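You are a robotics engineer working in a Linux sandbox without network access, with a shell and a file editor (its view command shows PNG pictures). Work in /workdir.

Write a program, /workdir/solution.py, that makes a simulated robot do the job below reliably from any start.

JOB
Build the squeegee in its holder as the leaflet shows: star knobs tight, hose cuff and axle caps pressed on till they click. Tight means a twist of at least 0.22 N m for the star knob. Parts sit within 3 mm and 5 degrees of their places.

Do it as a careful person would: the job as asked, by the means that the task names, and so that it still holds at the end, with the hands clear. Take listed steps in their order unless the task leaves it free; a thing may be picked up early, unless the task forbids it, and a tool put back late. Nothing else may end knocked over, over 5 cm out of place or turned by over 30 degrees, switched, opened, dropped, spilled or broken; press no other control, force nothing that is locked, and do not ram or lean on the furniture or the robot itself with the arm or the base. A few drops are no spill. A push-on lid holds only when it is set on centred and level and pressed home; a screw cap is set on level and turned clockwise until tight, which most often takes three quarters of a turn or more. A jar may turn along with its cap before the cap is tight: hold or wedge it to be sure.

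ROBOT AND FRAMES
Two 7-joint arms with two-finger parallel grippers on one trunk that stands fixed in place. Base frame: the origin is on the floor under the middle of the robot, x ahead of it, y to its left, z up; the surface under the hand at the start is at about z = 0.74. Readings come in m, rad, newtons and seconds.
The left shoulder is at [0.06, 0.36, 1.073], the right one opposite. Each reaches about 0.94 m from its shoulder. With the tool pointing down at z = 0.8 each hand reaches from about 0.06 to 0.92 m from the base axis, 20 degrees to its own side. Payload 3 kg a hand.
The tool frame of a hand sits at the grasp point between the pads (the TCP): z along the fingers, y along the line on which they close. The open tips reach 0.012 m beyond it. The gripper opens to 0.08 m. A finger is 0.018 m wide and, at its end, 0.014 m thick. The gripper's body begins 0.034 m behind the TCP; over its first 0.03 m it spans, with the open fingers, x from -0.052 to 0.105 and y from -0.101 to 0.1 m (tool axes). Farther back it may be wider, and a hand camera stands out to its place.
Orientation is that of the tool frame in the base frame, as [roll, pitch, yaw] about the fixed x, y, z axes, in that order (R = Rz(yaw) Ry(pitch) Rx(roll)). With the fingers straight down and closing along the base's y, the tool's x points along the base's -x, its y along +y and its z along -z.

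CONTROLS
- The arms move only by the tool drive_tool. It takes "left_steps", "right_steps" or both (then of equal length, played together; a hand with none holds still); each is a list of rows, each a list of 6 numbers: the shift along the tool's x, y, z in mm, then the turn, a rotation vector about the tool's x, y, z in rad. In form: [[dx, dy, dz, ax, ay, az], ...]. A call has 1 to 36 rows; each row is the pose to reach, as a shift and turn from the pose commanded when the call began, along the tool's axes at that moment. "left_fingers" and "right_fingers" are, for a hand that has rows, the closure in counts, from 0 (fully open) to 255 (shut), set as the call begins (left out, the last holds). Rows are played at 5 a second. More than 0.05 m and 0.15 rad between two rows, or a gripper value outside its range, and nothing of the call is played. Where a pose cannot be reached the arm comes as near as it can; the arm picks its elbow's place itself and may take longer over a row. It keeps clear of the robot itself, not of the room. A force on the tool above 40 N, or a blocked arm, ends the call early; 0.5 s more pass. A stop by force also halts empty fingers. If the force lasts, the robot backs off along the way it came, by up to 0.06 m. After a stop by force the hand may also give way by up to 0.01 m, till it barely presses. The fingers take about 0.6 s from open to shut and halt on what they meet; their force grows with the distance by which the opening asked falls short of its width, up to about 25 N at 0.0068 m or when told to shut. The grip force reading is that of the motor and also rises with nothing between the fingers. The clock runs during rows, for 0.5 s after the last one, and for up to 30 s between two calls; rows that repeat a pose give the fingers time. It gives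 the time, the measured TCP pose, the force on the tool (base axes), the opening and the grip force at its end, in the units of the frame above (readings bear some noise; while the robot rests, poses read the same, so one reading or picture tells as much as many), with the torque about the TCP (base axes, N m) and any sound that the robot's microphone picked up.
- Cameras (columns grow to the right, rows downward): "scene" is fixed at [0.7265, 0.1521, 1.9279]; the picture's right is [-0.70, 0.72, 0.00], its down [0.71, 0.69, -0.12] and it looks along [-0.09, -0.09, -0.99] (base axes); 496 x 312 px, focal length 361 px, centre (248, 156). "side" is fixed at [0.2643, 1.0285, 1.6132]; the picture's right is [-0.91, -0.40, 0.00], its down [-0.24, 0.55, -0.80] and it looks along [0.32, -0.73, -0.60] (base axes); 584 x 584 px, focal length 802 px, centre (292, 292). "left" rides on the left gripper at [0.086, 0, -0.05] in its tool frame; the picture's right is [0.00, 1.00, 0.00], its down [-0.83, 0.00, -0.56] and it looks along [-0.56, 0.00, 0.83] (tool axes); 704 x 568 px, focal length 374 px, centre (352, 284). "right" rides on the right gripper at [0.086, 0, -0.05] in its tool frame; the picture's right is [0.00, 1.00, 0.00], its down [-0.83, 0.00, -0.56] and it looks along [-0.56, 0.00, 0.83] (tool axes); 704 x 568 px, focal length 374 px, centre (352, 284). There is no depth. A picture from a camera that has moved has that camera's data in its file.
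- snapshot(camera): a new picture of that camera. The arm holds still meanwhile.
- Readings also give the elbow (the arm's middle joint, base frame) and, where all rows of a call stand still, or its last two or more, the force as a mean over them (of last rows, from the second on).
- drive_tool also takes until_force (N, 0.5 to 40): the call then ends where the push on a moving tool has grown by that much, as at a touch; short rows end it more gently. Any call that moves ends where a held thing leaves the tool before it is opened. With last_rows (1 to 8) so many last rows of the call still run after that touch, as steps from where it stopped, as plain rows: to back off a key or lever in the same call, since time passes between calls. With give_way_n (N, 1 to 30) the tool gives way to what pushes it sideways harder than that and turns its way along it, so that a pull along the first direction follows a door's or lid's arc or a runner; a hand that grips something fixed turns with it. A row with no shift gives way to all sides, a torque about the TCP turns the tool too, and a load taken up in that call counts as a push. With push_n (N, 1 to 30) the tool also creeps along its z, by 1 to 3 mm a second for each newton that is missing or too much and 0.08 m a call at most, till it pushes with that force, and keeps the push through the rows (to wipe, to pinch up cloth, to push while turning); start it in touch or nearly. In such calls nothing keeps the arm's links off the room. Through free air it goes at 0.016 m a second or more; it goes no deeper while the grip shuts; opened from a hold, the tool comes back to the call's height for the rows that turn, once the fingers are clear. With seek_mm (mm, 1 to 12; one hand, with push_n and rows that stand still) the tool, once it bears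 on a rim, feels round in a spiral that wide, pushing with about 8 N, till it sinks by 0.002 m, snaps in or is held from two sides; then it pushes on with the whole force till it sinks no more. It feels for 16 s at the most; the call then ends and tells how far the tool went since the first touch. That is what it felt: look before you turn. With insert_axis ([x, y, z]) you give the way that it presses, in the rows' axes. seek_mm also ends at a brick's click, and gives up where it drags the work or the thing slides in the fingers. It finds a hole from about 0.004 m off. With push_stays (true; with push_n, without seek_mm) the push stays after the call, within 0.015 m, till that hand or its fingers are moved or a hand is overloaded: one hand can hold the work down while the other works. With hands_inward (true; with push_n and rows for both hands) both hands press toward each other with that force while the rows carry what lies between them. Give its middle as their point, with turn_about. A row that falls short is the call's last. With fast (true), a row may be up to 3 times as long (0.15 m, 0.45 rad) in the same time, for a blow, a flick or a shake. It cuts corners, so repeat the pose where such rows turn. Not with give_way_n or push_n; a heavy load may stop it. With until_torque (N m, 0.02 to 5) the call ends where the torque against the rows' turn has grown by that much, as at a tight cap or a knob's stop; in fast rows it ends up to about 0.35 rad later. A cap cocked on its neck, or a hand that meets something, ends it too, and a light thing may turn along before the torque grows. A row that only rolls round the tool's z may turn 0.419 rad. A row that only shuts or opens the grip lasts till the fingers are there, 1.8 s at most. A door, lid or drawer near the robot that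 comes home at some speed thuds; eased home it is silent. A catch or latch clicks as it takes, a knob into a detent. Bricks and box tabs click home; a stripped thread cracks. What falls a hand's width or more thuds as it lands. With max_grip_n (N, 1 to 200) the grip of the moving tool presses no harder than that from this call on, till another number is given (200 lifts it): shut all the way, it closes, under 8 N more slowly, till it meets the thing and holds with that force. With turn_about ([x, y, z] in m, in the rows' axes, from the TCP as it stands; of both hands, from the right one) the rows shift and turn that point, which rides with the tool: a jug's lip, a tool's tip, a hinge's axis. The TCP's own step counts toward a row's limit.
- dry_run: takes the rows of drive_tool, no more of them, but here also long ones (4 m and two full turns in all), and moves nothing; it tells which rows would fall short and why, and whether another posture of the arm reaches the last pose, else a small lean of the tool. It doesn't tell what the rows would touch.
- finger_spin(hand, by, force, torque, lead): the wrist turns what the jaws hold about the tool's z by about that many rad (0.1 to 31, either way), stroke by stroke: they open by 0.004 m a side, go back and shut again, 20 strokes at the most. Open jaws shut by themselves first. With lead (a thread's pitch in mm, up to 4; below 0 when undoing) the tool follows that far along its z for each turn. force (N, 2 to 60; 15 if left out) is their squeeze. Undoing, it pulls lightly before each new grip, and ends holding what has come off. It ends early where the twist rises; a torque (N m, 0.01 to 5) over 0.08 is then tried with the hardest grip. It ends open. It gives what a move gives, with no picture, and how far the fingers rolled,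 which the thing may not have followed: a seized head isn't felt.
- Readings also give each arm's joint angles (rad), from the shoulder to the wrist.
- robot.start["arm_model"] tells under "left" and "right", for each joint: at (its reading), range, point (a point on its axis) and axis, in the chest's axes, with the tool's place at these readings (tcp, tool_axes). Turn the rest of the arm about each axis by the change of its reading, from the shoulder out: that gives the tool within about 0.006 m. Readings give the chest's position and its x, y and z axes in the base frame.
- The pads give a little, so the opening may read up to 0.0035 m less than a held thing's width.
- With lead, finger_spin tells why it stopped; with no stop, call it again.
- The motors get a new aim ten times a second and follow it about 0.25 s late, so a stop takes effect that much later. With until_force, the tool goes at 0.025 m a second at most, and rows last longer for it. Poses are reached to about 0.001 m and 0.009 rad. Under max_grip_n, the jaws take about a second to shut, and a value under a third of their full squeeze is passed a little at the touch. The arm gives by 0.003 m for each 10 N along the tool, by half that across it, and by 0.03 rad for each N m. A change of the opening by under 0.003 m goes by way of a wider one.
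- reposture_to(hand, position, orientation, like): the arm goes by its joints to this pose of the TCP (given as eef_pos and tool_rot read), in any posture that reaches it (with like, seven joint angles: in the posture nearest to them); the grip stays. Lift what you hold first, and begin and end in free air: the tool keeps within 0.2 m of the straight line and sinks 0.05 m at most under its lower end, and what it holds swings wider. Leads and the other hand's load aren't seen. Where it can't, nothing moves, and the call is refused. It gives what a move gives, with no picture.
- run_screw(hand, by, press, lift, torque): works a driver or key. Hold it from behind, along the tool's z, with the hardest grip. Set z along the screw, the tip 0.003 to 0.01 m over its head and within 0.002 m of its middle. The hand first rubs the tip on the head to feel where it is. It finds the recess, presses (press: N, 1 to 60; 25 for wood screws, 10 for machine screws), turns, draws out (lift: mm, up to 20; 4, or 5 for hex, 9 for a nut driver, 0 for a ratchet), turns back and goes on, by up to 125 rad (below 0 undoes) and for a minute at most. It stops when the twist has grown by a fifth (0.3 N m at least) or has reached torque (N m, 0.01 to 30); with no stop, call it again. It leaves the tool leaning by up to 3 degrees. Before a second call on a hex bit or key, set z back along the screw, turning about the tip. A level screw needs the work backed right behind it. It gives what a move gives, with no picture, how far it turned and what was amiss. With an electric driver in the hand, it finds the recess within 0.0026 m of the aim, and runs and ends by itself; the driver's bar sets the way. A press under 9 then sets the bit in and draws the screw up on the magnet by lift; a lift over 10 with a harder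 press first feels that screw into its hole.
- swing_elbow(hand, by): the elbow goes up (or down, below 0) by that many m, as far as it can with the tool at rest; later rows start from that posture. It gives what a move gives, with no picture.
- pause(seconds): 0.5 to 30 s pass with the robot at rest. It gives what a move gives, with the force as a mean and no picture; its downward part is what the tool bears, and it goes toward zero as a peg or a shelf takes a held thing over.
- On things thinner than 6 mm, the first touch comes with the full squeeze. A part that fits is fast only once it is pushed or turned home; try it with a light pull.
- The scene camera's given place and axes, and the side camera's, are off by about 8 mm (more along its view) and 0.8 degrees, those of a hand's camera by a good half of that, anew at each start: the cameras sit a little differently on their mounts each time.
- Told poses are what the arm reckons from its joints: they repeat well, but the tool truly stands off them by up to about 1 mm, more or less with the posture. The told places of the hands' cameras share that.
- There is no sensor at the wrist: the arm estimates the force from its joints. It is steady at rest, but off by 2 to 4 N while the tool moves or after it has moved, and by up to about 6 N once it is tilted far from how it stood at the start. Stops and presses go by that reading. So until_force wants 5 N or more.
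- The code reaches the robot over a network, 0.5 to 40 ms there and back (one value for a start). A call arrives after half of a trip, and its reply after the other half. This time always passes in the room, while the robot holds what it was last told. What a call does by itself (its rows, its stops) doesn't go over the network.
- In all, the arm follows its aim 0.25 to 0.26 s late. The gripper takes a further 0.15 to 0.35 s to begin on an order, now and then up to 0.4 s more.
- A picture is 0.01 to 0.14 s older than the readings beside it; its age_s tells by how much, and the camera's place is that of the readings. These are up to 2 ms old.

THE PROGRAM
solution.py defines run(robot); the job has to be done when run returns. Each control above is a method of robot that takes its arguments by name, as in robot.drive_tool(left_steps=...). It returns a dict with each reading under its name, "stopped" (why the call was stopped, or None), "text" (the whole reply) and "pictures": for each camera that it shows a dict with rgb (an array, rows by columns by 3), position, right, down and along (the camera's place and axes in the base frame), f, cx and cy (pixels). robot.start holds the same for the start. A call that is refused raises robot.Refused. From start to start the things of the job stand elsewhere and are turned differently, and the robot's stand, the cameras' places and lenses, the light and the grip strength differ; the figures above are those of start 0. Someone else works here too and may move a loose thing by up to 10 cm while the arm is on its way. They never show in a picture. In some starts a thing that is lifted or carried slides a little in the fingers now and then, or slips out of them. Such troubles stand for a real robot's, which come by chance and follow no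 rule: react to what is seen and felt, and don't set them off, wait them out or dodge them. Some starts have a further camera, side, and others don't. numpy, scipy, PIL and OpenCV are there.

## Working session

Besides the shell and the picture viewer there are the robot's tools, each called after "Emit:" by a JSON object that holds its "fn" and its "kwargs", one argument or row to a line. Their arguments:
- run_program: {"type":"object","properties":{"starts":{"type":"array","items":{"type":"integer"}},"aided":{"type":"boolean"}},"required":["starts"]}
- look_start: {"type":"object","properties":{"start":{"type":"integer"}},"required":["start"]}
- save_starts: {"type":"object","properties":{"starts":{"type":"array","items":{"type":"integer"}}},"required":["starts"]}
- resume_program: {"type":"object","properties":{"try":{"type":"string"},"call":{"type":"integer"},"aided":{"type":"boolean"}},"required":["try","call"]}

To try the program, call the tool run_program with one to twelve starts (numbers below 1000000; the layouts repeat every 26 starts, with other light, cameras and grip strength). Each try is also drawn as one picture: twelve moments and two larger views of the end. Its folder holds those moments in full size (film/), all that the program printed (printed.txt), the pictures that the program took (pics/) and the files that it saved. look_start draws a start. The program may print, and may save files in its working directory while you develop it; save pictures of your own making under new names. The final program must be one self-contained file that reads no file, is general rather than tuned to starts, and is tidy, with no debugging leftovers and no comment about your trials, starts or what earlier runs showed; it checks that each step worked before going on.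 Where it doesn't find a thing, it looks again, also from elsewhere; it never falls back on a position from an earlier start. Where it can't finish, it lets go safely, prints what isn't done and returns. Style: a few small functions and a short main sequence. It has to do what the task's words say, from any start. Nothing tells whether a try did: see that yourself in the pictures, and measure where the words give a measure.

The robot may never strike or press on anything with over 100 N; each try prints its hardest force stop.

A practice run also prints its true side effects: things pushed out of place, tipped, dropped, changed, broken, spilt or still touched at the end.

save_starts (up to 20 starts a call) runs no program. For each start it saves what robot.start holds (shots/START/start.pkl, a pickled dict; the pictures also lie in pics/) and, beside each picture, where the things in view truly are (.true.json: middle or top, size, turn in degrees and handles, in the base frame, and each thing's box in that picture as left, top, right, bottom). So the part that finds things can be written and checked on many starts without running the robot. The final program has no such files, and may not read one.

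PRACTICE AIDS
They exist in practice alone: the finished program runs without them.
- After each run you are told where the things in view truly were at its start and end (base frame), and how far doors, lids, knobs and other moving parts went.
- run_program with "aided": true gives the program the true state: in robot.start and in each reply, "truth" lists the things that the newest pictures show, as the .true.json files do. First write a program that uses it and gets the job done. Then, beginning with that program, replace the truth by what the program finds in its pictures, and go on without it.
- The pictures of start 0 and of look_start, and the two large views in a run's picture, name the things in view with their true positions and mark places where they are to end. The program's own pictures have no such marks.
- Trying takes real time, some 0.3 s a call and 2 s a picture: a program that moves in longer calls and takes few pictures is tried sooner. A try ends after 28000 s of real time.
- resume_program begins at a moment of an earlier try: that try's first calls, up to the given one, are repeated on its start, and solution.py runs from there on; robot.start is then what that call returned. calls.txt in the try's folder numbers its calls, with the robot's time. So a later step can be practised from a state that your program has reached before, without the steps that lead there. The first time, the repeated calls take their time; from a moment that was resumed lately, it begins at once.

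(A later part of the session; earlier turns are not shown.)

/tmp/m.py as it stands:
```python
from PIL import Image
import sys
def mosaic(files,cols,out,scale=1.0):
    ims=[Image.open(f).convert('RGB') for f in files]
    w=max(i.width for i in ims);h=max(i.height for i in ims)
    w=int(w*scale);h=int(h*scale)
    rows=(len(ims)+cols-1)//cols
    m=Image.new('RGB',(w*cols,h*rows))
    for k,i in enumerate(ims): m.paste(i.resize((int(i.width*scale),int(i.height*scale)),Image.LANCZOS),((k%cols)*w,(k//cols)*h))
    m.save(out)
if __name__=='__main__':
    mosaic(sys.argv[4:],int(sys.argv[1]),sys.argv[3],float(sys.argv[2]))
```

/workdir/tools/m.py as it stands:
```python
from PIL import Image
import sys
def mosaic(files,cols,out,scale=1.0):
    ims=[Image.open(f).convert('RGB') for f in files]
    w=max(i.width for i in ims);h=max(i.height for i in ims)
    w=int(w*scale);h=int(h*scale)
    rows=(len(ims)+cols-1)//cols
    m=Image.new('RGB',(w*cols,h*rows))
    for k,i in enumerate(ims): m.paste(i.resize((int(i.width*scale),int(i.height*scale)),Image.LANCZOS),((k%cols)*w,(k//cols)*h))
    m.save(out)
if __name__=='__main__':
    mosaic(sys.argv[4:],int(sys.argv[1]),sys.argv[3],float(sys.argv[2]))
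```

View /tmp/a.png

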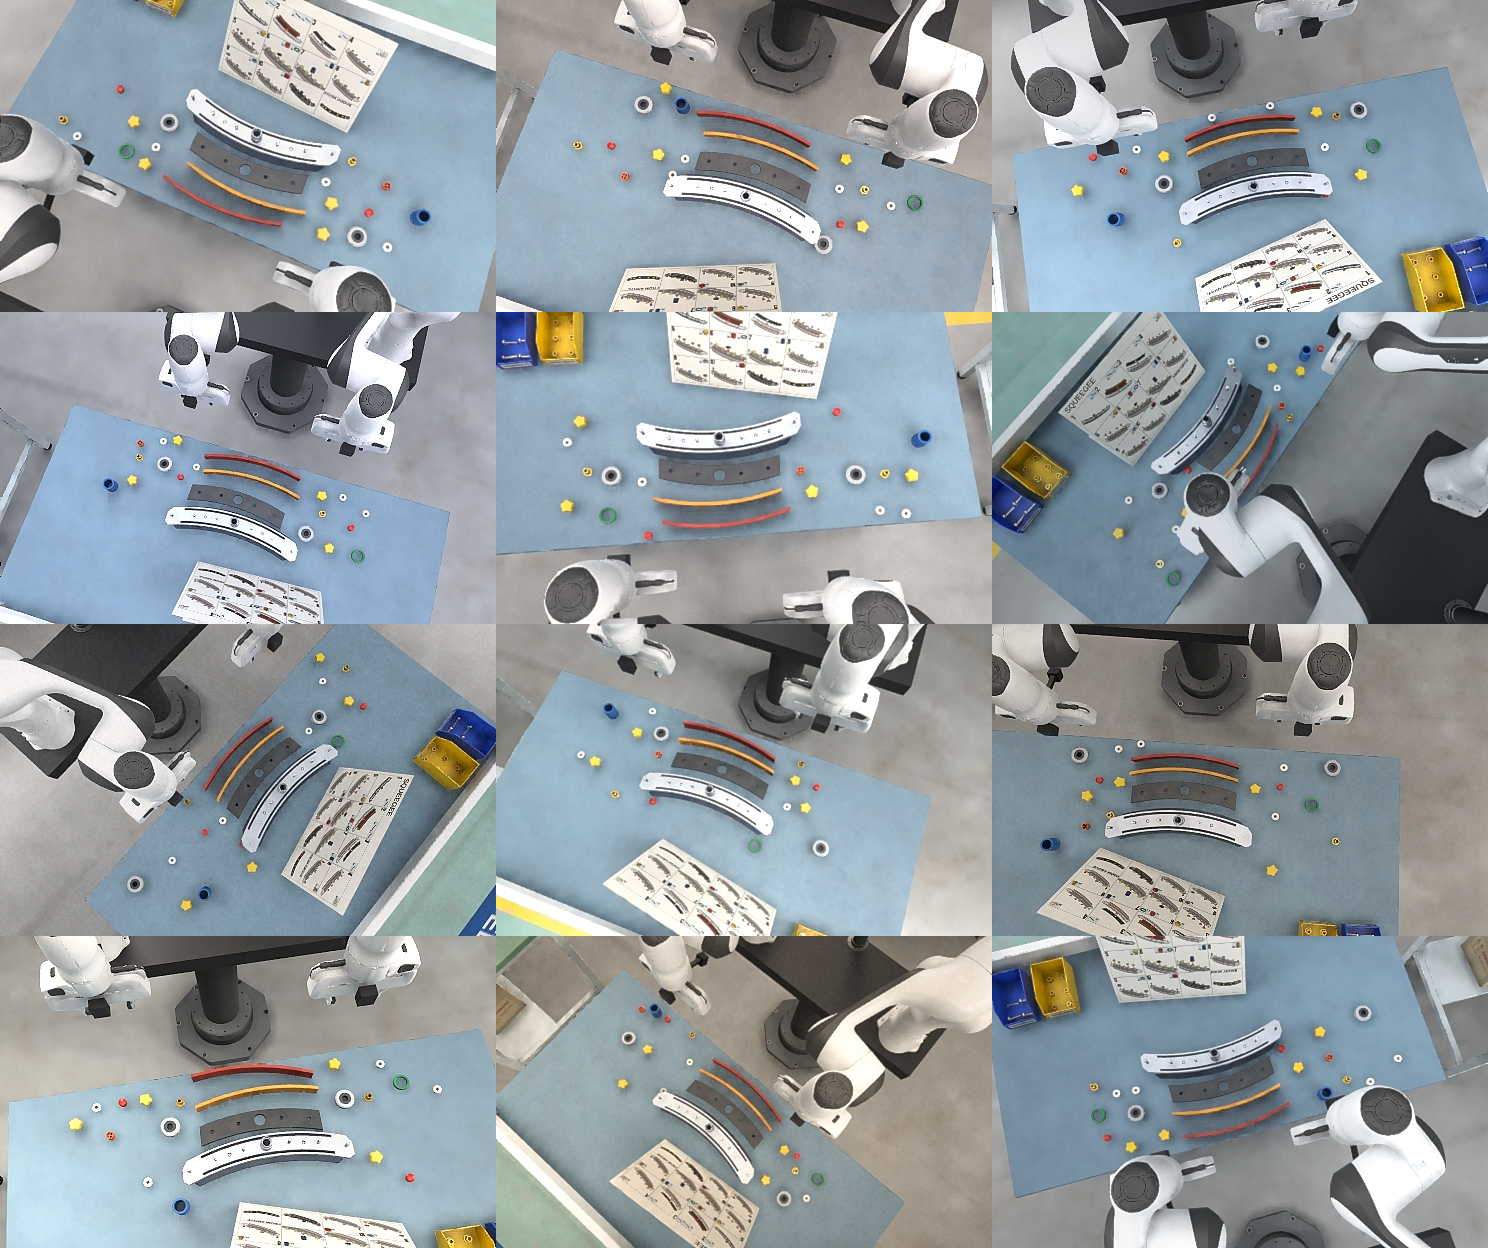

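```bash
cd /workdir; mkdir -p dev; cat > dev/lib0.py <<'E'
import numpy as np, json, time
from scipy.spatial.transform import Rotation as Rot
from PIL import Image
DOWN = np.diag([-1.0, 1.0, -1.0])
def Rz(a): return Rot.from_rotvec([0,0,a]).as_matrix()
def Ry(a): return Rot.from_rotvec([0,a,0]).as_matrix()
def Rx(a): return Rot.from_rotvec([a,0,0]).as_matrix()
class Bot:
    def __init__(s, robot):
        s.robot=robot; s.last=dict(robot.start); s.n=0
    def take(s,r):
        s.last.update(r); return r
    def pose(s,h):
        return np.array(s.last[h+'_eef_pos']), Rot.from_euler('xyz',s.last[h+'_tool_rot']).as_matrix()
    def move(s,h,p,R=None,step=0.045,fingers=None,hold=0,**kw):
        p0,R0=s.pose(h)
        R=R0 if R is None else R
        d=R0.T@(np.array(p)-p0); w=Rot.from_matrix(R0.T@R).as_rotvec()
        n=int(max(1,np.ceil(np.linalg.norm(d)/step),np.ceil(np.linalg.norm(w)/0.14)))
        rows=[[*(d*1000*k/n),*(w*k/n)] for k in range(1,n+1)]
        rows+= [rows[-1]]*hold
        a={h+'_steps':[[float(x) for x in r] for r in rows]}
        if fingers is not None: a[h+'_fingers']=int(fingers)
        r=s.take(s.robot.drive_tool(**a,**kw))
        if r['stopped']: print('STOP',r['stopped'])
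        return r
    def snap(s,c):
        r=s.robot.snapshot(camera=c); return r['pictures'][c]
E
cat > dev/e1.py <<'E'
def run(robot):
    b=Bot(robot)
    print([k for k in robot.start], dir(robot))
    t=time.time()
    r=b.move('right',[0.72,-0.2,1.05],Ry(-0.5)@DOWN); print(r['text'], list(r['pictures']), time.time()-t)
    t=time.time()
    r=robot.snapshot(camera='right'); print(r['text'],list(r), time.time()-t)
    b.move('left',[0.55,0.45,1.05])
    for p,R in [([0.86,-0.2,1.0],Ry(-0.45)@DOWN),([0.86,-0.05,1.0],Ry(-0.45)@DOWN),([0.88,-0.12,0.93],Ry(-0.45)@DOWN),
                ([0.75,-0.05,0.98],Ry(0.3)@DOWN),([0.80,-0.05,0.90],DOWN),([0.80,-0.2,0.90],DOWN),([0.65,-0.05,0.85],DOWN),([0.65,-0.2,0.85],DOWN)]:
        r=b.move('right',p,R); print(p,r['right_eef_pos'],r['right_tool_rot'])
        b.snap('right')
E
cat dev/lib0.py dev/e1.py > solution.py
```

```text
(no output)
```

Emit:
{"fn": "run_program", "kwargs": {
  "starts": [0],
  "aided": true
}}

```text
start 0: the program ran to its end; ended at 16 s after 19 calls; force stops 0; side effects: none; picture: runs/003_start0/film.png
truly, at the start (base frame, m): notched rubber strip middle [0.657, -0.05, 0.764], turned -90.0 degrees; plain rubber strip middle [0.597, -0.077, 0.764], turned -86.0 degrees; clamp cover middle [0.72, -0.05, 0.744], turned -90.0 degrees; thick washer middle [0.884, 0.318, 0.744], turned 49.0 degrees; thick washer middle [0.691, 0.377, 0.744], turned 38.0 degrees; thick washer middle [0.739, -0.286, 0.744], turned 111.0 degrees; thick washer middle [0.674, -0.349, 0.744], turned 84.0 degrees; flanged bush middle [0.67, 0.206, 0.75], turned 164.0 degrees; bumper wheel middle [0.689, 0.285, 0.748], turned 15.0 degrees; flanged bush middle [0.69, -0.4, 0.75], turned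 142.0 degrees; bumper wheel middle [0.717, -0.593, 0.748], turned -27.0 degrees; neck seal middle [0.623, 0.431, 0.744], turned 15.0 degrees; debris grid middle [0.785, -0.259, 0.749], turned 41.0 degrees; star knob middle [0.721, 0.207, 0.753], turned -178.0 degrees; star knob middle [0.889, 0.221, 0.753], turned 33.0 degrees; star knob middle [0.765, -0.351, 0.753], turned -51.0 degrees
truly, at the end (base frame, m): notched rubber strip middle [0.657, -0.05, 0.764], turned -90.0 degrees; plain rubber strip middle [0.597, -0.077, 0.764], turned -86.0 degrees; clamp cover middle [0.72, -0.05, 0.744], turned -90.0 degrees; thick washer middle [0.884, 0.318, 0.744], turned 49.0 degrees; thick washer middle [0.691, 0.377, 0.744], turned 38.0 degrees; thick washer middle [0.739, -0.286, 0.744], turned 111.0 degrees; thick washer middle [0.674, -0.349, 0.744], turned 84.0 degrees; flanged bush middle [0.67, 0.206, 0.75], turned 164.0 degrees; bumper wheel middle [0.689, 0.285, 0.748], turned 15.0 degrees; flanged bush middle [0.69, -0.4, 0.75], turned 142.0 degrees; bumper wheel middle [0.717, -0.593, 0.748], turned -27.0 degrees; neck seal middle [0.623, 0.431, 0.744], turned 15.0 degrees; debris grid middle [0.785, -0.259, 0.749], turned 41.0 degrees; star knob middle [0.721, 0.207, 0.753], turned -178.0 degrees; star knob middle [0.889, 0.221, 0.753], turned 33.0 degrees; star knob middle [0.765, -0.351, 0.753], turned -51.0 degrees
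['stopped', 'text', 't', 'left_eef_pos', 'left_tool_rot', 'left_ft_force', 'left_ft_torque', 'left_gripper_width', 'left_grip_force', 'left_joint angles', 'left_elbow', 'right_eef_pos', 'right_tool_rot', 'right_ft_force', 'right_ft_torque', 'right_gripper_width', 'right_grip_force', 'right_joint angles', 'right_elbow', 'chest position', 'chest axes', 'truth', 'pictures', 'arm_model'] ['Refused', '__class__', '__delattr__', '__dict__', '__dir__', '__doc__', '__eq__', '__firstlineno__', '__format__', '__ge__', '__getattr__', '__getattribute__', '__getstate__', '__gt__', '__hash__', '__init__', '__init_subclass__', '__le__', '__lt__', '__module__', '__ne__', '__new__', '__reduce__', '__reduce_ex__', '__repr__', '__setattr__', '__sizeof__', '__static_attributes__', '__str__', '__subclasshook__', '__weakref__', '_answer', '_n', 'start']
t: 2.1
left_eef_pos: [0.5946, 0.2694, 1.0498]
left_tool_rot: [-3.141, 0.0, 3.14]
left_ft_force: [0.3, 0.0, 0.5]
left_ft_torque: [-0.02, 0.12, -0.07]
left_gripper_width: 0.0799
left_grip_force: 0.1
left_joint angles: [0.124, 0.005, 0.044, 2.119, 0.0, 1.018, 0.168]
left_elbow: [0.143, 0.3461, 1.389]
right_eef_pos: [0.7202, -0.2015, 1.0507]
right_tool_rot: [3.138, 0.497, -3.14]
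right_ft_force: [0.9, -1.8, 1.0]
right_ft_torque: [0.13, 0.23, 0.03]
right_gripper_width: 0.0799
right_grip_force: 0.1
right_joint angles: [0.194, 0.225, 0.045, 1.998, -0.278, 0.445, 0.456]
right_elbow: [0.2069, -0.3269, 1.3629]
right joints allow a turn about the tool's z of: [1.745, -4.538]
chest position: [-0.0001, -0.0, 1.0731]
chest axes: [[1.0, 0.0, 0.0], [0.0, 1.0, -0.0001], [0.0, 0.0001, 1.0]] [] 1.0499794483184814
taken ['stopped', 'text', 'taken', 'truth', 'pictures'] 3.0734009742736816
[0.86, -0.2, 1.0] [0.8598, -0.199, 1.0001] [-3.134, 0.454, 3.14]
[0.86, -0.05, 1.0] [0.8598, -0.0514, 1.0] [3.141, 0.443, -3.142]
[0.88, -0.12, 0.93] [0.8805, -0.1189, 0.9304] [3.14, 0.457, 3.141]
[0.75, -0.05, 0.98] [0.784, -0.0683, 0.9667] [3.138, -0.098, -3.14]
[0.8, -0.05, 0.9] [0.7994, -0.0502, 0.8998] [3.14, -0.003, 3.142]
[0.8, -0.2, 0.9] [0.7996, -0.2001, 0.9003] [-3.14, 0.005, -3.14]
[0.65, -0.05, 0.85] [0.6509, -0.0503, 0.8503] [-3.136, -0.001, 3.138]
[0.65, -0.2, 0.85] [0.6496, -0.1997, 0.8497] [3.138, 0.0, -3.138]
```

```bash
cd /workdir; ls runs/003_start0 runs/003_start0/pics; cat runs/003_start0/calls.txt | cut -c1-250
```

```text
runs/003_start0:
calls.txt
film
film.png
pics
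printed.txt
solution.py

runs/003_start0/pics:
000_left.json
000_left.png
000_right.json
000_right.png
000_scene.json
000_scene.png
000_side.json
000_side.png
002_right.json
002_right.png
006_right.json
006_right.png
008_right.json
008_right.png
010_right.json
010_right.png
012_right.json
012_right.png
015_right.json
015_right.png
017_right.json
017_right.png
019_right.json
019_right.png
021_right.json
021_right.png
1 2.1 s drive_tool
2 2.2 s snapshot
3 3.7 s drive_tool
4 5.8 s drive_tool
5 5.8 s snapshot
6 7.2 s drive_tool
7 7.2 s snapshot
8 8.6 s drive_tool
9 8.6 s snapshot
10 10.2 s drive_tool
11 10.2 s snapshot
12 11.4 s drive_tool
13 11.4 s snapshot
14 12.8 s drive_tool
15 12.8 s snapshot
16 14.4 s drive_tool
17 14.4 s snapshot
18 15.8 s drive_tool
19 15.8 s snapshot
```

```bash
cd /workdir; python3 - <<'E'
from PIL import Image
for n in ['006','008','010']:
    Image.open(f'runs/003_start0/pics/{n}_right.png').rotate(180).save(f'/tmp/{n}.png')
E
python3 tools/m.py 2 1.3 /tmp/a.png /tmp/006.png /tmp/008.png /tmp/010.png runs/003_start0/pics/012_right.png; python3 tools/m.py 2 1.3 /tmp/b.png runs/003_start0/pics/0{15,17,19,21}_right.png
```

```text
(no output)
```

View /tmp/a.png

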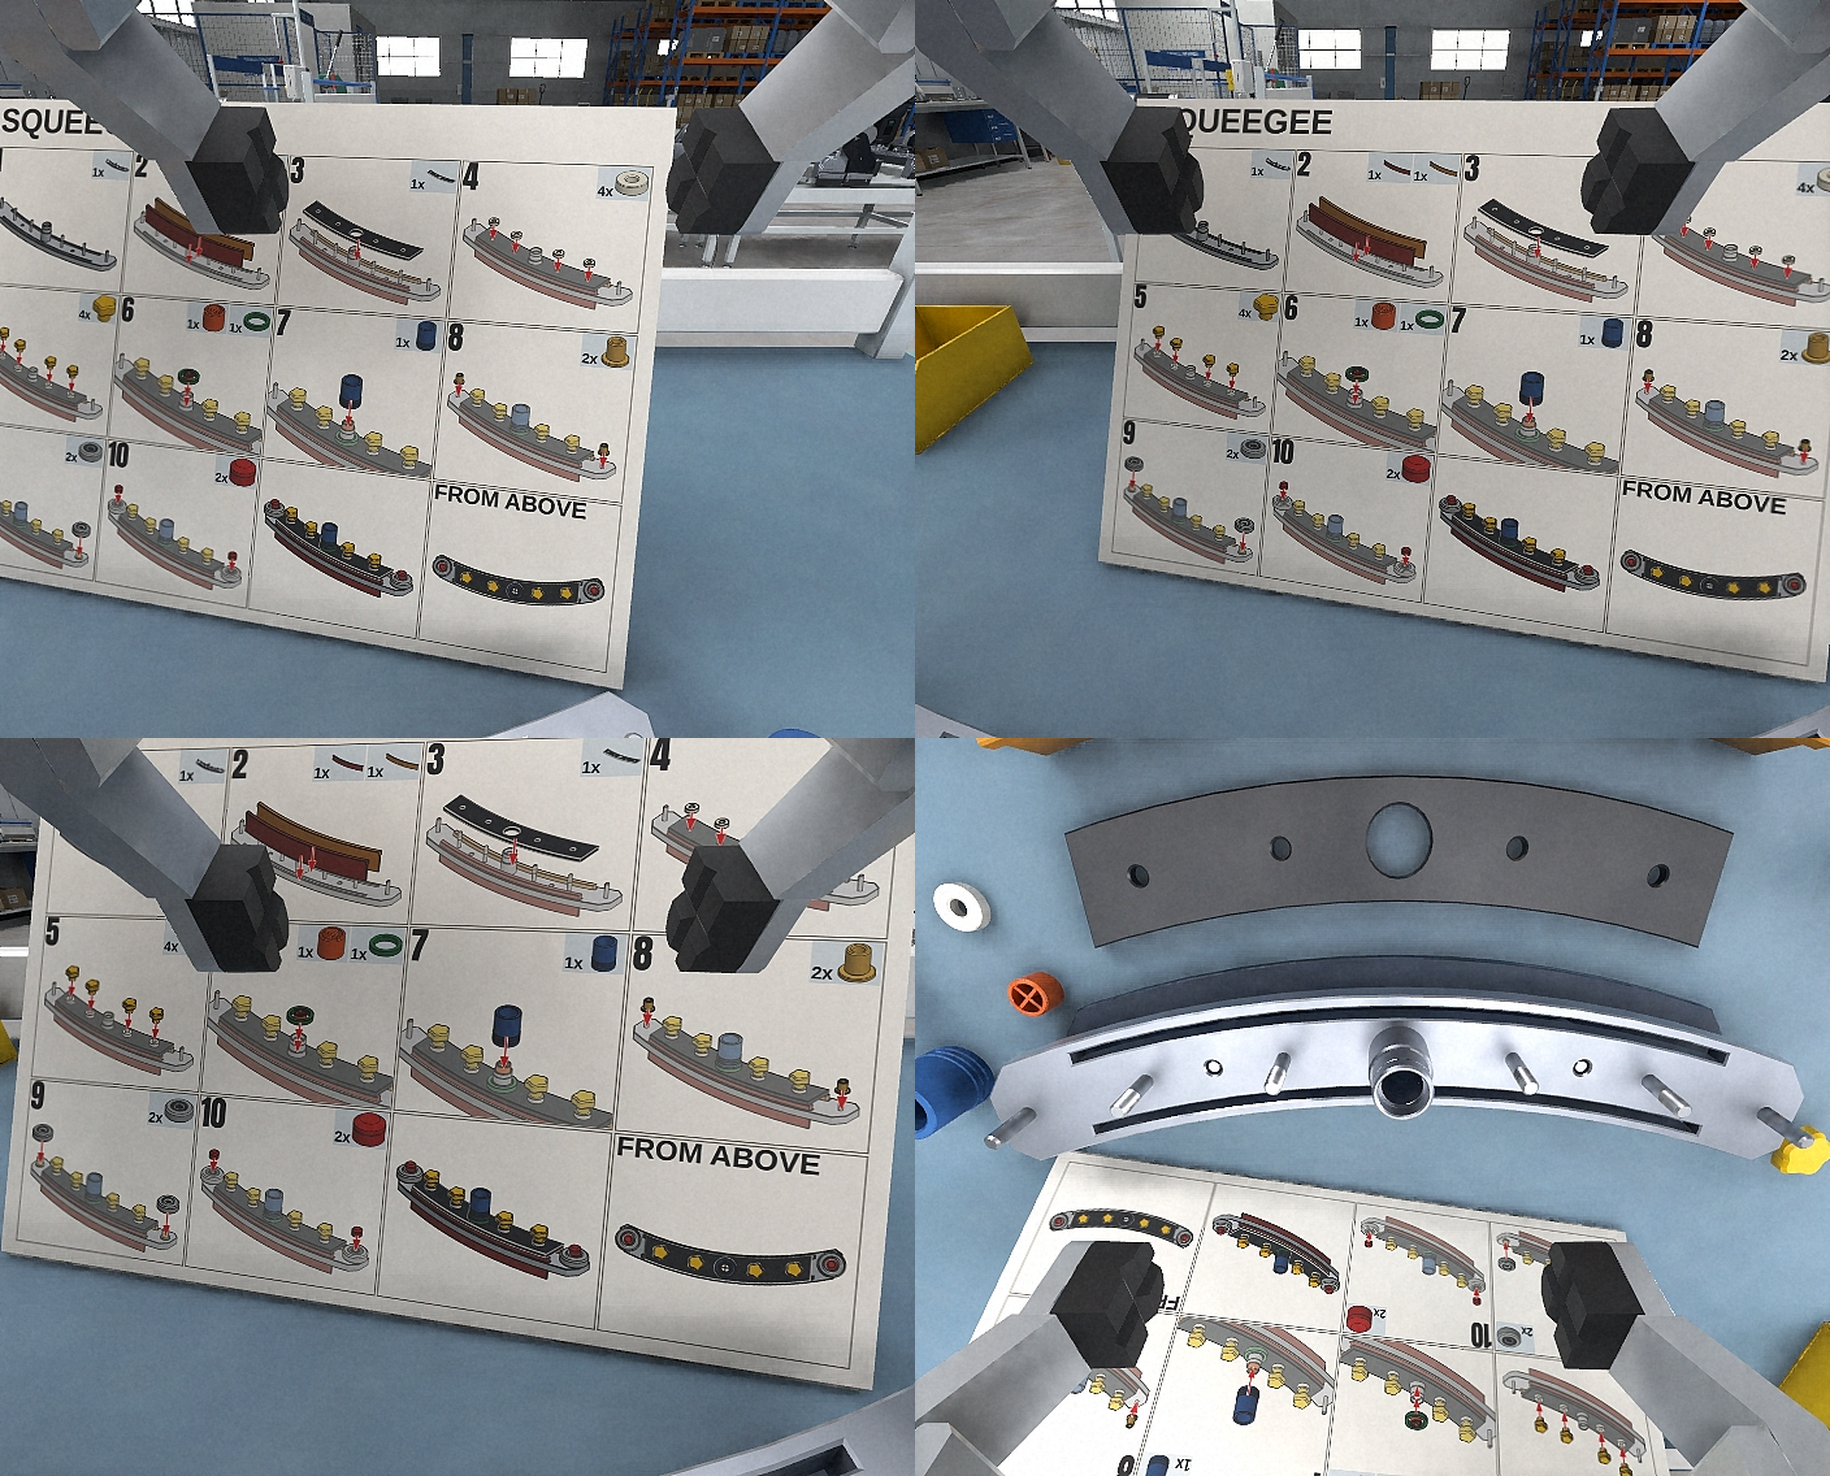

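View /tmp/b.png

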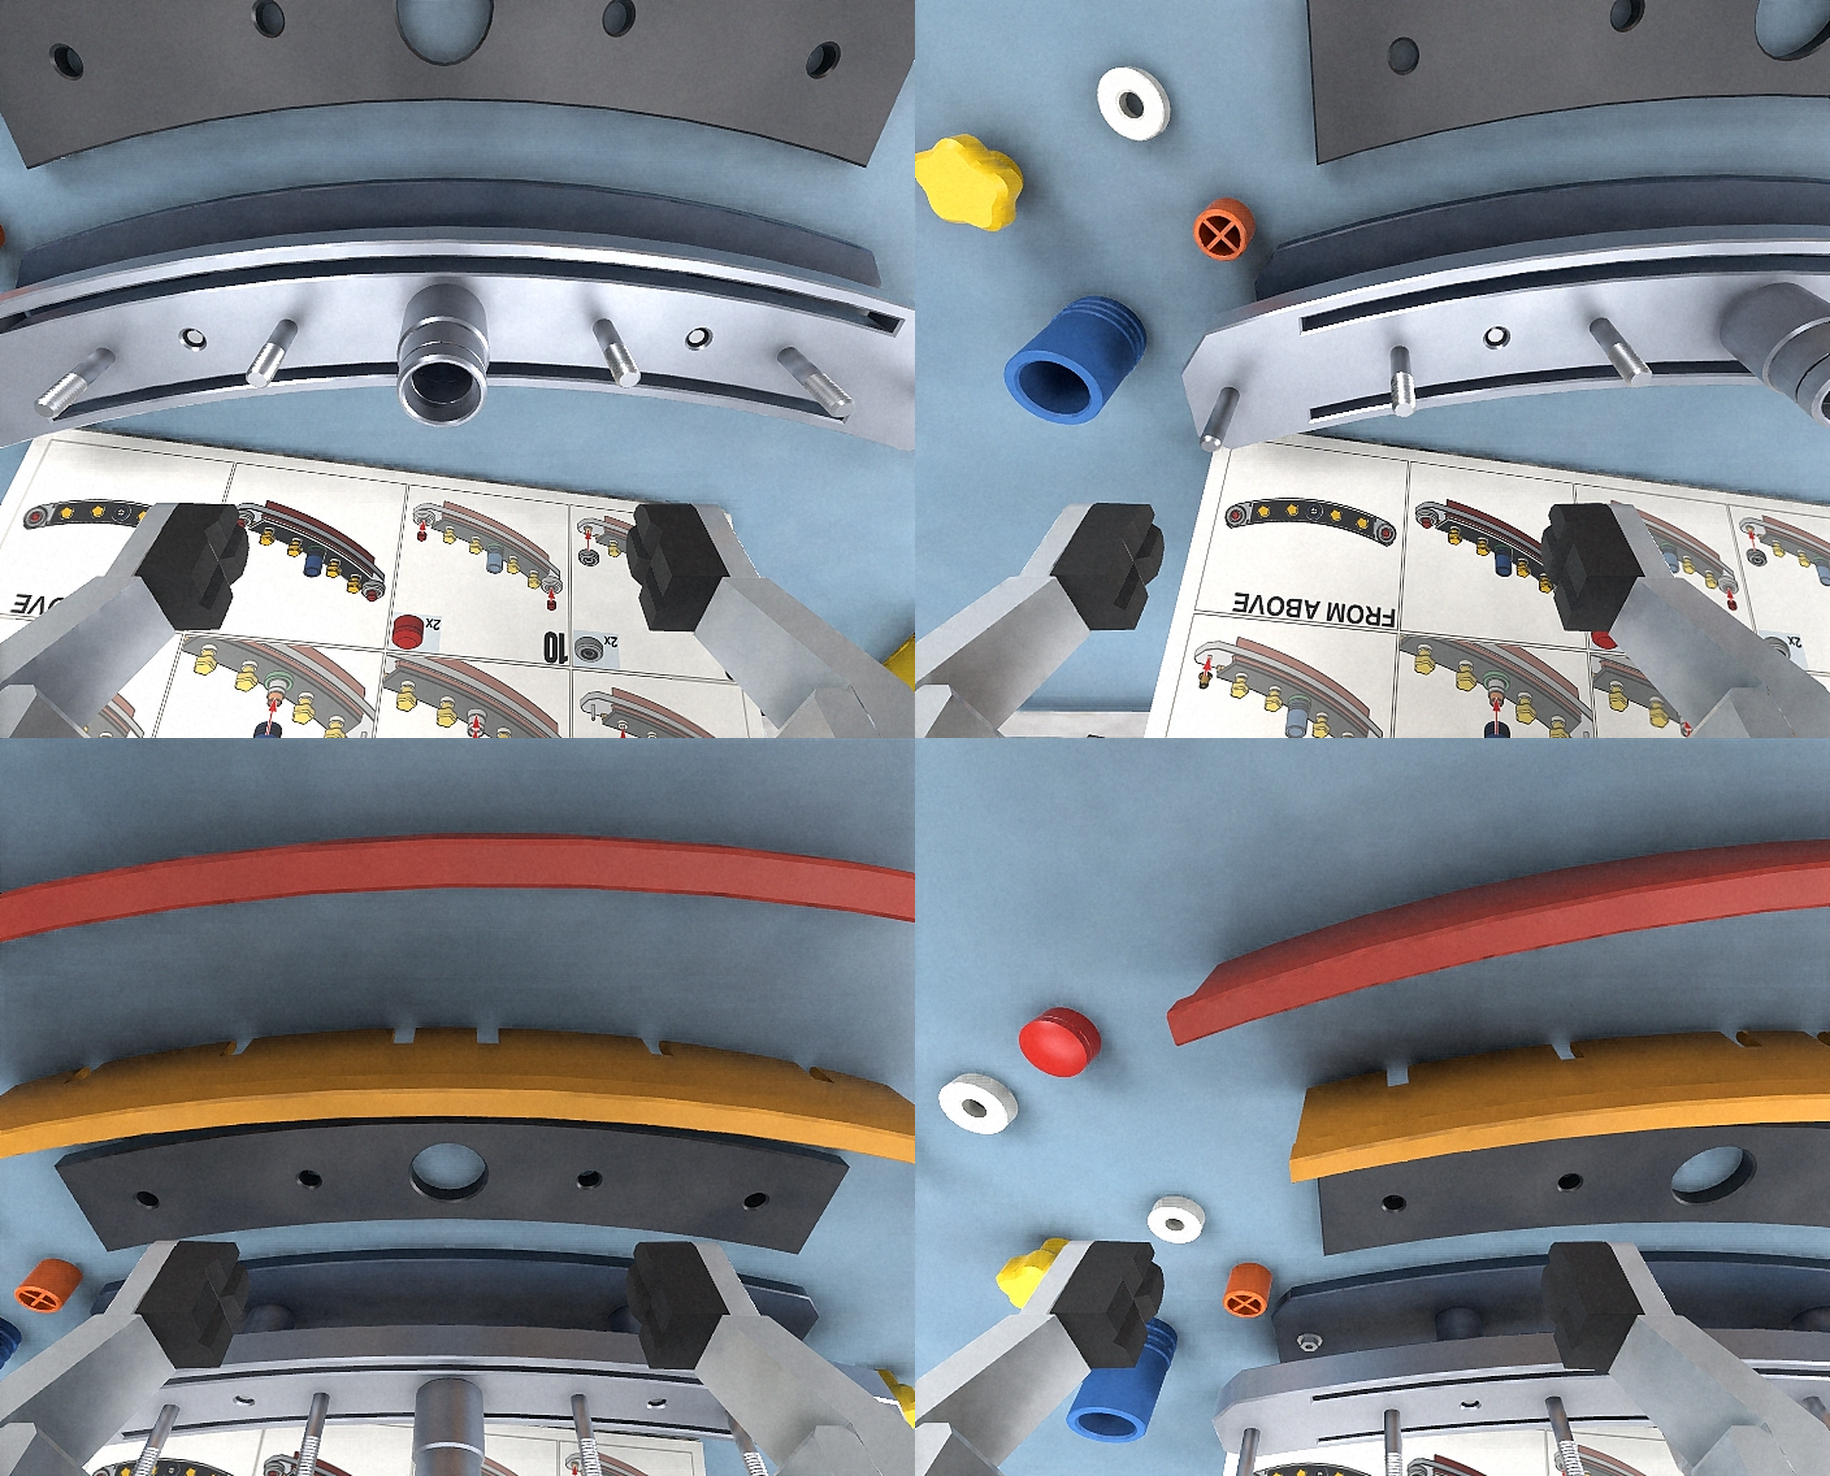

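```bash
cd /workdir; cat > dev/lib0.py <<'E'
import numpy as np, json, time, pickle
from scipy.spatial.transform import Rotation as Rot
from PIL import Image
np.set_printoptions(precision=4,suppress=True,linewidth=200)
DOWN = np.diag([-1.0, 1.0, -1.0])
def Rz(a): return Rot.from_rotvec([0,0,a]).as_matrix()
def Ry(a): return Rot.from_rotvec([0,a,0]).as_matrix()
def Rx(a): return Rot.from_rotvec([a,0,0]).as_matrix()
USUAL=('t:','left_','right_','chest','left j','right j')
def odd(r): return ' | '.join(l for l in r['text'].split('\n') if not l.startswith(USUAL))
class Bot:
    def __init__(s, robot):
        s.robot=robot; s.last=dict(robot.start); s.n=0; s.log=[]
        s.cmd={h:s.pose(h) for h in ('left','right')}
    def take(s,r):
        s.last.update(r)
        if odd(r): print('  TEXT',odd(r))
        return r
    def pose(s,h):
        return np.array(s.last[h+'_eef_pos']), Rot.from_euler('xyz',s.last[h+'_tool_rot']).as_matrix()
    def err(s,h):
        p,R=s.pose(h); return np.round(np.r_[(p-s.cmd[h][0])*1000, Rot.from_matrix(R@s.cmd[h][1].T).as_rotvec()*1000],1)
    def move(s,h,p,R=None,step=0.045,fingers=None,hold=0,**kw):
        p0,R0=s.cmd[h]
        R=R0 if R is None else R
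        d=R0.T@(np.array(p)-p0); w=Rot.from_matrix(R0.T@R).as_rotvec()
        n=int(max(1,np.ceil(np.linalg.norm(d)/step),np.ceil(np.linalg.norm(w)/0.14)))
        rows=[[*(d*1000*k/n),*(w*k/n)] for k in range(1,n+1)]
        rows+= [rows[-1]]*hold
        a={h+'_steps':[[float(x) for x in r] for r in rows]}
        if fingers is not None: a[h+'_fingers']=int(fingers)
        r=s.take(s.robot.drive_tool(**a,**kw))
        s.cmd[h]=(np.array(p,float),R)
        if r['stopped'] or np.linalg.norm(s.err(h)[:3])>4:
            print('  STOP',r['stopped'],s.err(h)); s.cmd[h]=s.pose(h)
        return r
    def snap(s,c,tag=''):
        r=s.robot.snapshot(camera=c); pic=r['pictures'][c]
        s.log.append(dict(pic,cam=c,tag=tag,read={k:v for k,v in s.last.items() if k.startswith(('left','right'))}))
        return pic
    def save(s): pickle.dump(s.log,open('log.pkl','wb'))
E
cat > dev/e2.py <<'E'
def view(b,h,target,dist,yaw,tilt,hold=2):
    R=Rz(yaw)@Ry(tilt)@DOWN
    d=R@(np.array([-0.56,0,0.83])+0.25*np.array([0.83,0,0.56])); d/=np.linalg.norm(d)
    p=np.array(target)-d*dist-R@np.array([0.086,0,-0.05])
    b.move(h,p,R,hold=hold); print(h,p,yaw,tilt,b.err(h))
    return b.snap(h)
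def run(robot):
    b=Bot(robot)
    b.move('left',[0.55,0.45,1.05])
    for p,R in [([0.8,-0.2,1.0],Ry(-0.45)@DOWN),([0.75,-0.05,0.98],Ry(0.3)@DOWN),([0.80,-0.05,0.92],DOWN),([0.802,-0.05,0.92],DOWN),([0.802,-0.0505,0.92],DOWN),([0.802,-0.0505,0.88],DOWN)]:
        r=b.move('right',p,R); print(p,b.err('right'))
        for k in range(2):
            b.take(robot.pause(seconds=0.5)); print('    ',b.err('right'),b.last['right_ft_force'])
    b.move('right',[0.8,-0.05,0.95])
    for yaw in (0,0.7,1.4,-0.7,-1.4):
        for tilt,dist in ((0,0.3),(0.3,0.25),(-0.3,0.3)):
            view(b,'right',[0.82,-0.05,0.8],dist,yaw,tilt)
    for y in (-0.24,-0.15,-0.05,0.05,0.14):
        view(b,'right',[0.82,y,0.8],0.17,0,0.3)
    b.move('right',[0.6,-0.4,1.05],DOWN)
    for yaw in (0,0.7,1.4,-0.7,-1.4):
        for tilt,dist in ((0,0.3),(0.3,0.25)):
            view(b,'left',[0.82,0.05,0.8],dist,yaw,tilt)
    b.save()
E
cat dev/lib0.py dev/e2.py > solution.py
```

```text
(no output)
```

Emit:
{"fn": "run_program", "kwargs": {
  "starts": [0]
}}

```text
start 0: the program ran to its end; ended at 64 s after 81 calls; force stops 0; side effects: none; picture: runs/004_start0/film.png
truly, at the start (base frame, m): notched rubber strip middle [0.657, -0.05, 0.764], turned -90.0 degrees; plain rubber strip middle [0.597, -0.077, 0.764], turned -86.0 degrees; clamp cover middle [0.72, -0.05, 0.744], turned -90.0 degrees; thick washer middle [0.884, 0.318, 0.744], turned 49.0 degrees; thick washer middle [0.691, 0.377, 0.744], turned 38.0 degrees; thick washer middle [0.739, -0.286, 0.744], turned 111.0 degrees; thick washer middle [0.674, -0.349, 0.744], turned 84.0 degrees; flanged bush middle [0.67, 0.206, 0.75], turned 164.0 degrees; bumper wheel middle [0.689, 0.285, 0.748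], turned 15.0 degrees; flanged bush middle [0.69, -0.4, 0.75], turned 142.0 degrees; bumper wheel middle [0.717, -0.593, 0.748], turned -27.0 degrees; neck seal middle [0.623, 0.431, 0.744], turned 15.0 degrees; debris grid middle [0.785, -0.259, 0.749], turned 41.0 degrees; star knob middle [0.721, 0.207, 0.753], turned -178.0 degrees; star knob middle [0.889, 0.221, 0.753], turned 33.0 degrees; star knob middle [0.765, -0.351, 0.753], turned -51.0 degrees
truly, at the end (base frame, m): notched rubber strip middle [0.657, -0.05, 0.764], turned -90.0 degrees; plain rubber strip middle [0.597, -0.077, 0.764], turned -86.0 degrees; clamp cover middle [0.72, -0.05, 0.744], turned -90.0 degrees; thick washer middle [0.884, 0.318, 0.744], turned 49.0 degrees; thick washer middle [0.691, 0.377, 0.744], turned 38.0 degrees; thick washer middle [0.739, -0.286, 0.744], turned 111.0 degrees; thick washer middle [0.674, -0.349, 0.744], turned 84.0 degrees; flanged bush middle [0.67, 0.206, 0.75], turned 164.0 degrees; bumper wheel middle [0.689, 0.285, 0.748], turned 15.0 degrees; flanged bush middle [0.69, -0.4, 0.75], turned 142.0 degrees; bumper wheel middle [0.717, -0.593, 0.748], turned -27.0 degrees; neck seal middle [0.623, 0.431, 0.744], turned 15.0 degrees; debris grid middle [0.785, -0.259, 0.749], turned 41.0 degrees; star knob middle [0.721, 0.207, 0.753], turned -178.0 degrees; star knob middle [0.889, 0.221, 0.753], turned 33.0 degrees; star knob middle [0.765, -0.351, 0.753], turned -51.0 degrees
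45.5]
right [0.8791 0.14   0.8966] 0 0.3 [0. 0. 0. 0. 0. 0.]
  TEXT left hand out of reach, approached as far as the arm can: row 11 (row 11: the arm is stretched; short by 0.022 m and 0.0 rad)
  STOP None [-11.6  18.6   0.6  -0.4   0.   -1.6]
left [0.8035 0.05   1.032 ] 0 0 [0. 0. 0. 0. 0. 0.]
  TEXT left hand out of reach, approached as far as the arm can: row 1 (row 1: the arm is stretched; short by 0.034 m and 0.105 rad)
  STOP None [ -83.3   18.6   55.9   -0.6 -298.    -1.5]
left [0.8752 0.05   0.9765] 0 0.3 [0. 0. 0. 0. 0. 0.]
  TEXT left hand out of reach, approached as far as the arm can: row 1 (row 1: the arm is stretched; short by 0.005 m and 0.052 rad)
  STOP None [ -16.1   27.5    0.6    0.6    0.2 -638.4]
left [0.8074 0.0394 1.032 ] 0.7 0 [0. 0. 0. 0. 0. 0.]
  TEXT left hand out of reach, approached as far as the arm can: row 1 (row 1: the arm is stretched; short by 0.015 m and 0.105 rad)
  STOP None [ -71.1  -18.6   54.7  113.8 -283.  -626.5]
left [0.8623 0.0856 0.9765] 0.7 0.3 [0. 0. 0. 0. 0. 0.]
  TEXT left hand out of reach, approached as far as the arm can: row 2 (row 2: the arm is stretched; short by 0.006 m and 0.14 rad)
  STOP None [  -25.9    30.8    -1.1     0.3    -2.7 -1201.4]
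left [0.8172 0.0338 1.032 ] 1.4 0 [0. 0. 0. 0. 0. 0.]
  TEXT left hand out of reach, approached as far as the arm can: row 1 (row 1: the arm is stretched; short by 0.005 m and 0.07 rad)
  STOP None [  -37.7   -37.2    50.6   216.3  -212.5 -1128.6]
left [0.8294 0.1044 0.9765] 1.4 0.3 [0. 0. 0. 0. 0. 0.]
  TEXT left hand out of reach, approached as far as the arm can: row 2 (row 2: the arm is stretched; short by 0.005 m and 0.14 rad)
  STOP None [-15.4   6.8  -4.5  -9.5  13.5 829.6]
left [0.8074 0.0606 1.032 ] -0.7 0 [0. 0. 0. 0. 0. 0.]
  TEXT left hand out of reach, approached as far as the arm can: row 1 (row 1: the arm is stretched; short by 0.014 m and 0.122 rad)
  STOP None [ -70.3   53.    51.   -96.3 -282.8  825.6]
left [0.8623 0.0144 0.9765] -0.7 0.3 [0. 0. 0. 0. 0. 0.]
  TEXT left hand out of reach, approached as far as the arm can: row 2 (row 2: the arm is stretched; short by 0.005 m and 0.14 rad)
  STOP None [ -25.2    2.4   -4.8   -2.6   16.4 1391.4]
left [0.8172 0.0662 1.032 ] -1.4 0 [0. 0. 0. 0. 0. 0.]
  TEXT left hand out of reach, approached as far as the arm can: row 1 (row 1: the arm is stretched; short by 0.009 m and 0.122 rad)
  STOP None [ -37.5   72.9   50.6 -214.9 -229.8 1374. ]
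left [ 0.8294 -0.0044  0.9765] -1.4 0.3 [0. 0. 0. 0. 0. 0.]
```

```bash
cd /workdir; head -64 runs/004_start0/printed.txt | cut -c1-170; ls runs/004_start0
```

```text
[0.8, -0.2, 1.0] [-0.2  1.2  0.1 -1.4  1.   2.9]
     [ 0.4  0.5 -0.1 -0.4 -0.   3.4] [0.9, -0.4, 1.2]
     [ 0.4  0.4  0.  -0.4 -0.   3.4] [0.9, -0.4, 1.2]
  TEXT right hand out of reach, approached as far as the arm can: row 6 (row 6: the arm is stretched; short by 0.018 m and 0.087 rad)
  STOP None [  3.3 -17.3   1.8   1.5 -82.   -0.8]
[0.75, -0.05, 0.98] [0. 0. 0. 0. 0. 0.]
     [ 0.1 -0.1  0.   0.   0.   0. ] [-0.4, 1.9, 1.7]
     [ 0.1 -0.1  0.   0.   0.   0. ] [-0.4, 2.1, 1.8]
[0.8, -0.05, 0.92] [-0.6 -0.9  0.6 -1.6  2.  -1.6]
     [ 0.5 -0.5  0.  -0.6 -3.  -1.6] [-0.6, 1.3, 1.2]
     [ 0.5 -0.5  0.  -0.6 -3.  -1.6] [-0.5, 1.3, 1.2]
[0.802, -0.05, 0.92] [-0.6 -0.6 -0.2 -0.6 -2.  -1.6]
     [-0.5 -0.7  0.  -0.6 -3.  -1.6] [-0.2, 1.0, 0.7]
     [-0.5 -0.7  0.  -0.6 -3.  -1.6] [-0.2, 0.9, 0.6]
[0.802, -0.0505, 0.92] [ 0.1 -0.9 -0.1 -0.6 -2.  -1.6]
     [ 0.2 -0.8  0.1 -0.6 -3.  -1.6] [0.2, 1.3, 0.6]
     [ 0.2 -0.8  0.1 -0.6 -3.  -1.6] [0.0, 1.1, 0.6]
[0.802, -0.0505, 0.88] [ 0.6 -0.2  1.  -0.6 -3.  -1.6]
     [ 0.5 -0.5 -0.1 -0.6 -3.  -1.6] [-0.1, 1.3, 0.1]
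     [ 0.5 -0.5 -0.1 -0.6 -3.  -1.6] [-0.2, 1.4, 0.2]
  TEXT right hand out of reach, approached as far as the arm can: row 1 (row 1: the arm is stretched; short by 0.031 m and 0.0 rad)
  STOP None [ -4.7  -0.5 -72.6  -1.6  -0.    0.6]
right [ 0.8035 -0.05    1.032 ] 0 0 [0. 0. 0. 0. 0. 0.]
  TEXT right hand out of reach, approached as far as the arm can: row 1 (row 1: the arm is stretched; short by 0.026 m and 0.105 rad)
  STOP None [ -76.3   -0.8  -16.6   -1.8 -300.    -1.3]
right [ 0.8752 -0.05    0.9765] 0 0.3 [0. 0. 0. 0. 0. 0.]
right [ 0.7357 -0.05    1.0167] 0 -0.3 [-0.  -0.1 -0.3  0.6 -2.   5.8]
  TEXT right hand out of reach, approached as far as the arm can: row 6 (row 6: the arm is stretched; short by 0.01 m and 0.087 rad)
  STOP None [ -9.    1.3  -2.3  14.9 -36.5 -80.6]
right [ 0.8074 -0.0606  1.032 ] 0.7 0 [0. 0. 0. 0. 0. 0.]
  TEXT right hand out of reach, approached as far as the arm can: row 1 (row 1: the arm is stretched; short by 0.031 m and 0.122 rad)
  STOP None [ -64.   -45.1   53.3  198.6 -273.8  -80.2]
right [ 0.8623 -0.0144  0.9765] 0.7 0.3 [0. 0. 0. 0. 0. 0.]
right [ 0.7555 -0.1043  1.0167] 0.7 -0.3 [ 0.2 -0.1  0.1 -1.3 -3.7 -1.5]
  TEXT right hand out of reach, approached as far as the arm can: row 6 (row 6: the arm is stretched; short by 0.015 m and 0.122 rad)
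  STOP None [ -12.6   -7.2   -3.1   42.2  -25.9 -117.7]
right [ 0.8172 -0.0662  1.032 ] 1.4 0 [0. 0. 0. 0. 0. 0.]
  TEXT right hand out of reach, approached as far as the arm can: row 1 (row 1: the arm is stretched; short by 0.032 m and 0.122 rad)
  STOP None [ -25.2  -76.7   51.5  326.8  -96.4 -113.7]
right [0.8294 0.0044 0.9765] 1.4 0.3 [0. 0. 0. 0. 0. 0.]
right [ 0.8057 -0.1331  1.0167] 1.4 -0.3 [-0.1  0.1 -0.3  1.9  5.1  3.2]
  TEXT right hand out of reach, approached as far as the arm can: row 14 (row 14: the arm is stretched; short by 0.007 m and 0.14 rad)
  STOP None [ -2.7 -18.6  -3.4  24.  -63.9 390.4]
right [ 0.8074 -0.0394  1.032 ] -0.7 0 [0. 0. 0. 0. 0. 0.]
  TEXT right hand out of reach, approached as far as the arm can: row 1 (row 1: the arm is stretched; short by 0.02 m and 0.122 rad)
  STOP None [ -58.    26.6   50.9 -115.5 -321.3  371.3]
right [ 0.8623 -0.0856  0.9765] -0.7 0.3 [0. 0. 0. 0. 0. 0.]
right [0.7555 0.0043 1.0167] -0.7 -0.3 [-0.  -0.1 -0.2 -0.6 -6.   1.5]
  TEXT right hand out of reach, approached as far as the arm can: row 3 (row 3: the arm is stretched; short by 0.006 m and 0.052 rad)
  STOP None [ -36.    21.1   -9.1 -153.2  -89.3  400.8]
right [ 0.8172 -0.0338  1.032 ] -1.4 0 [0. 0. 0. 0. 0. 0.]
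right [ 0.8294 -0.1044  0.9765] -1.4 0.3 [-2.6 -1.2 -0.   0.9 -5.3  0.8]
  TEXT right hand out of reach, approached as far as the arm can: row 1 (row 1: the arm is stretched; short by 0.029 m and 0.122 rad)
  STOP None [  21.  -138.6  -40.3  592.    97.7    4.3]
right [0.8057 0.0331 1.0167] -1.4 -0.3 [0. 0. 0. 0. 0. 0.]
  TEXT right hand out of reach, approached as far as the arm can: row 1 (row 1: the arm is stretched; short by 0.015 m and 0.122 rad)
  STOP None [  -52.    133.3    79.      4.5    -3.7 -1389.2]
right [ 0.8791 -0.24    0.8966] 0 0.3 [0. 0. 0. 0. 0. 0.]
  TEXT right hand out of reach, approached as far as the arm can: row 1 (row 1: the arm is stretched; short by 0.01 m and 0.122 rad)
  STOP None [  -52.7    42.4    78.      2.9    -2.4 -1379.7]
right [ 0.8791 -0.15    0.8966] 0 0.3 [0. 0. 0. 0. 0. 0.]
  TEXT right hand out of reach, approached as far as the arm can: row 1 (row 1: the arm is stretched; short by 0.011 m and 0.122 rad)
  STOP None [  -52.8   -57.4    77.5     4.5    -3.7 -1371.2]
right [ 0.8791 -0.05    0.8966] 0 0.3 [0. 0. 0. 0. 0. 0.]
calls.txt
film
film.png
log.pkl
pics
printed.txt
solution.py
```

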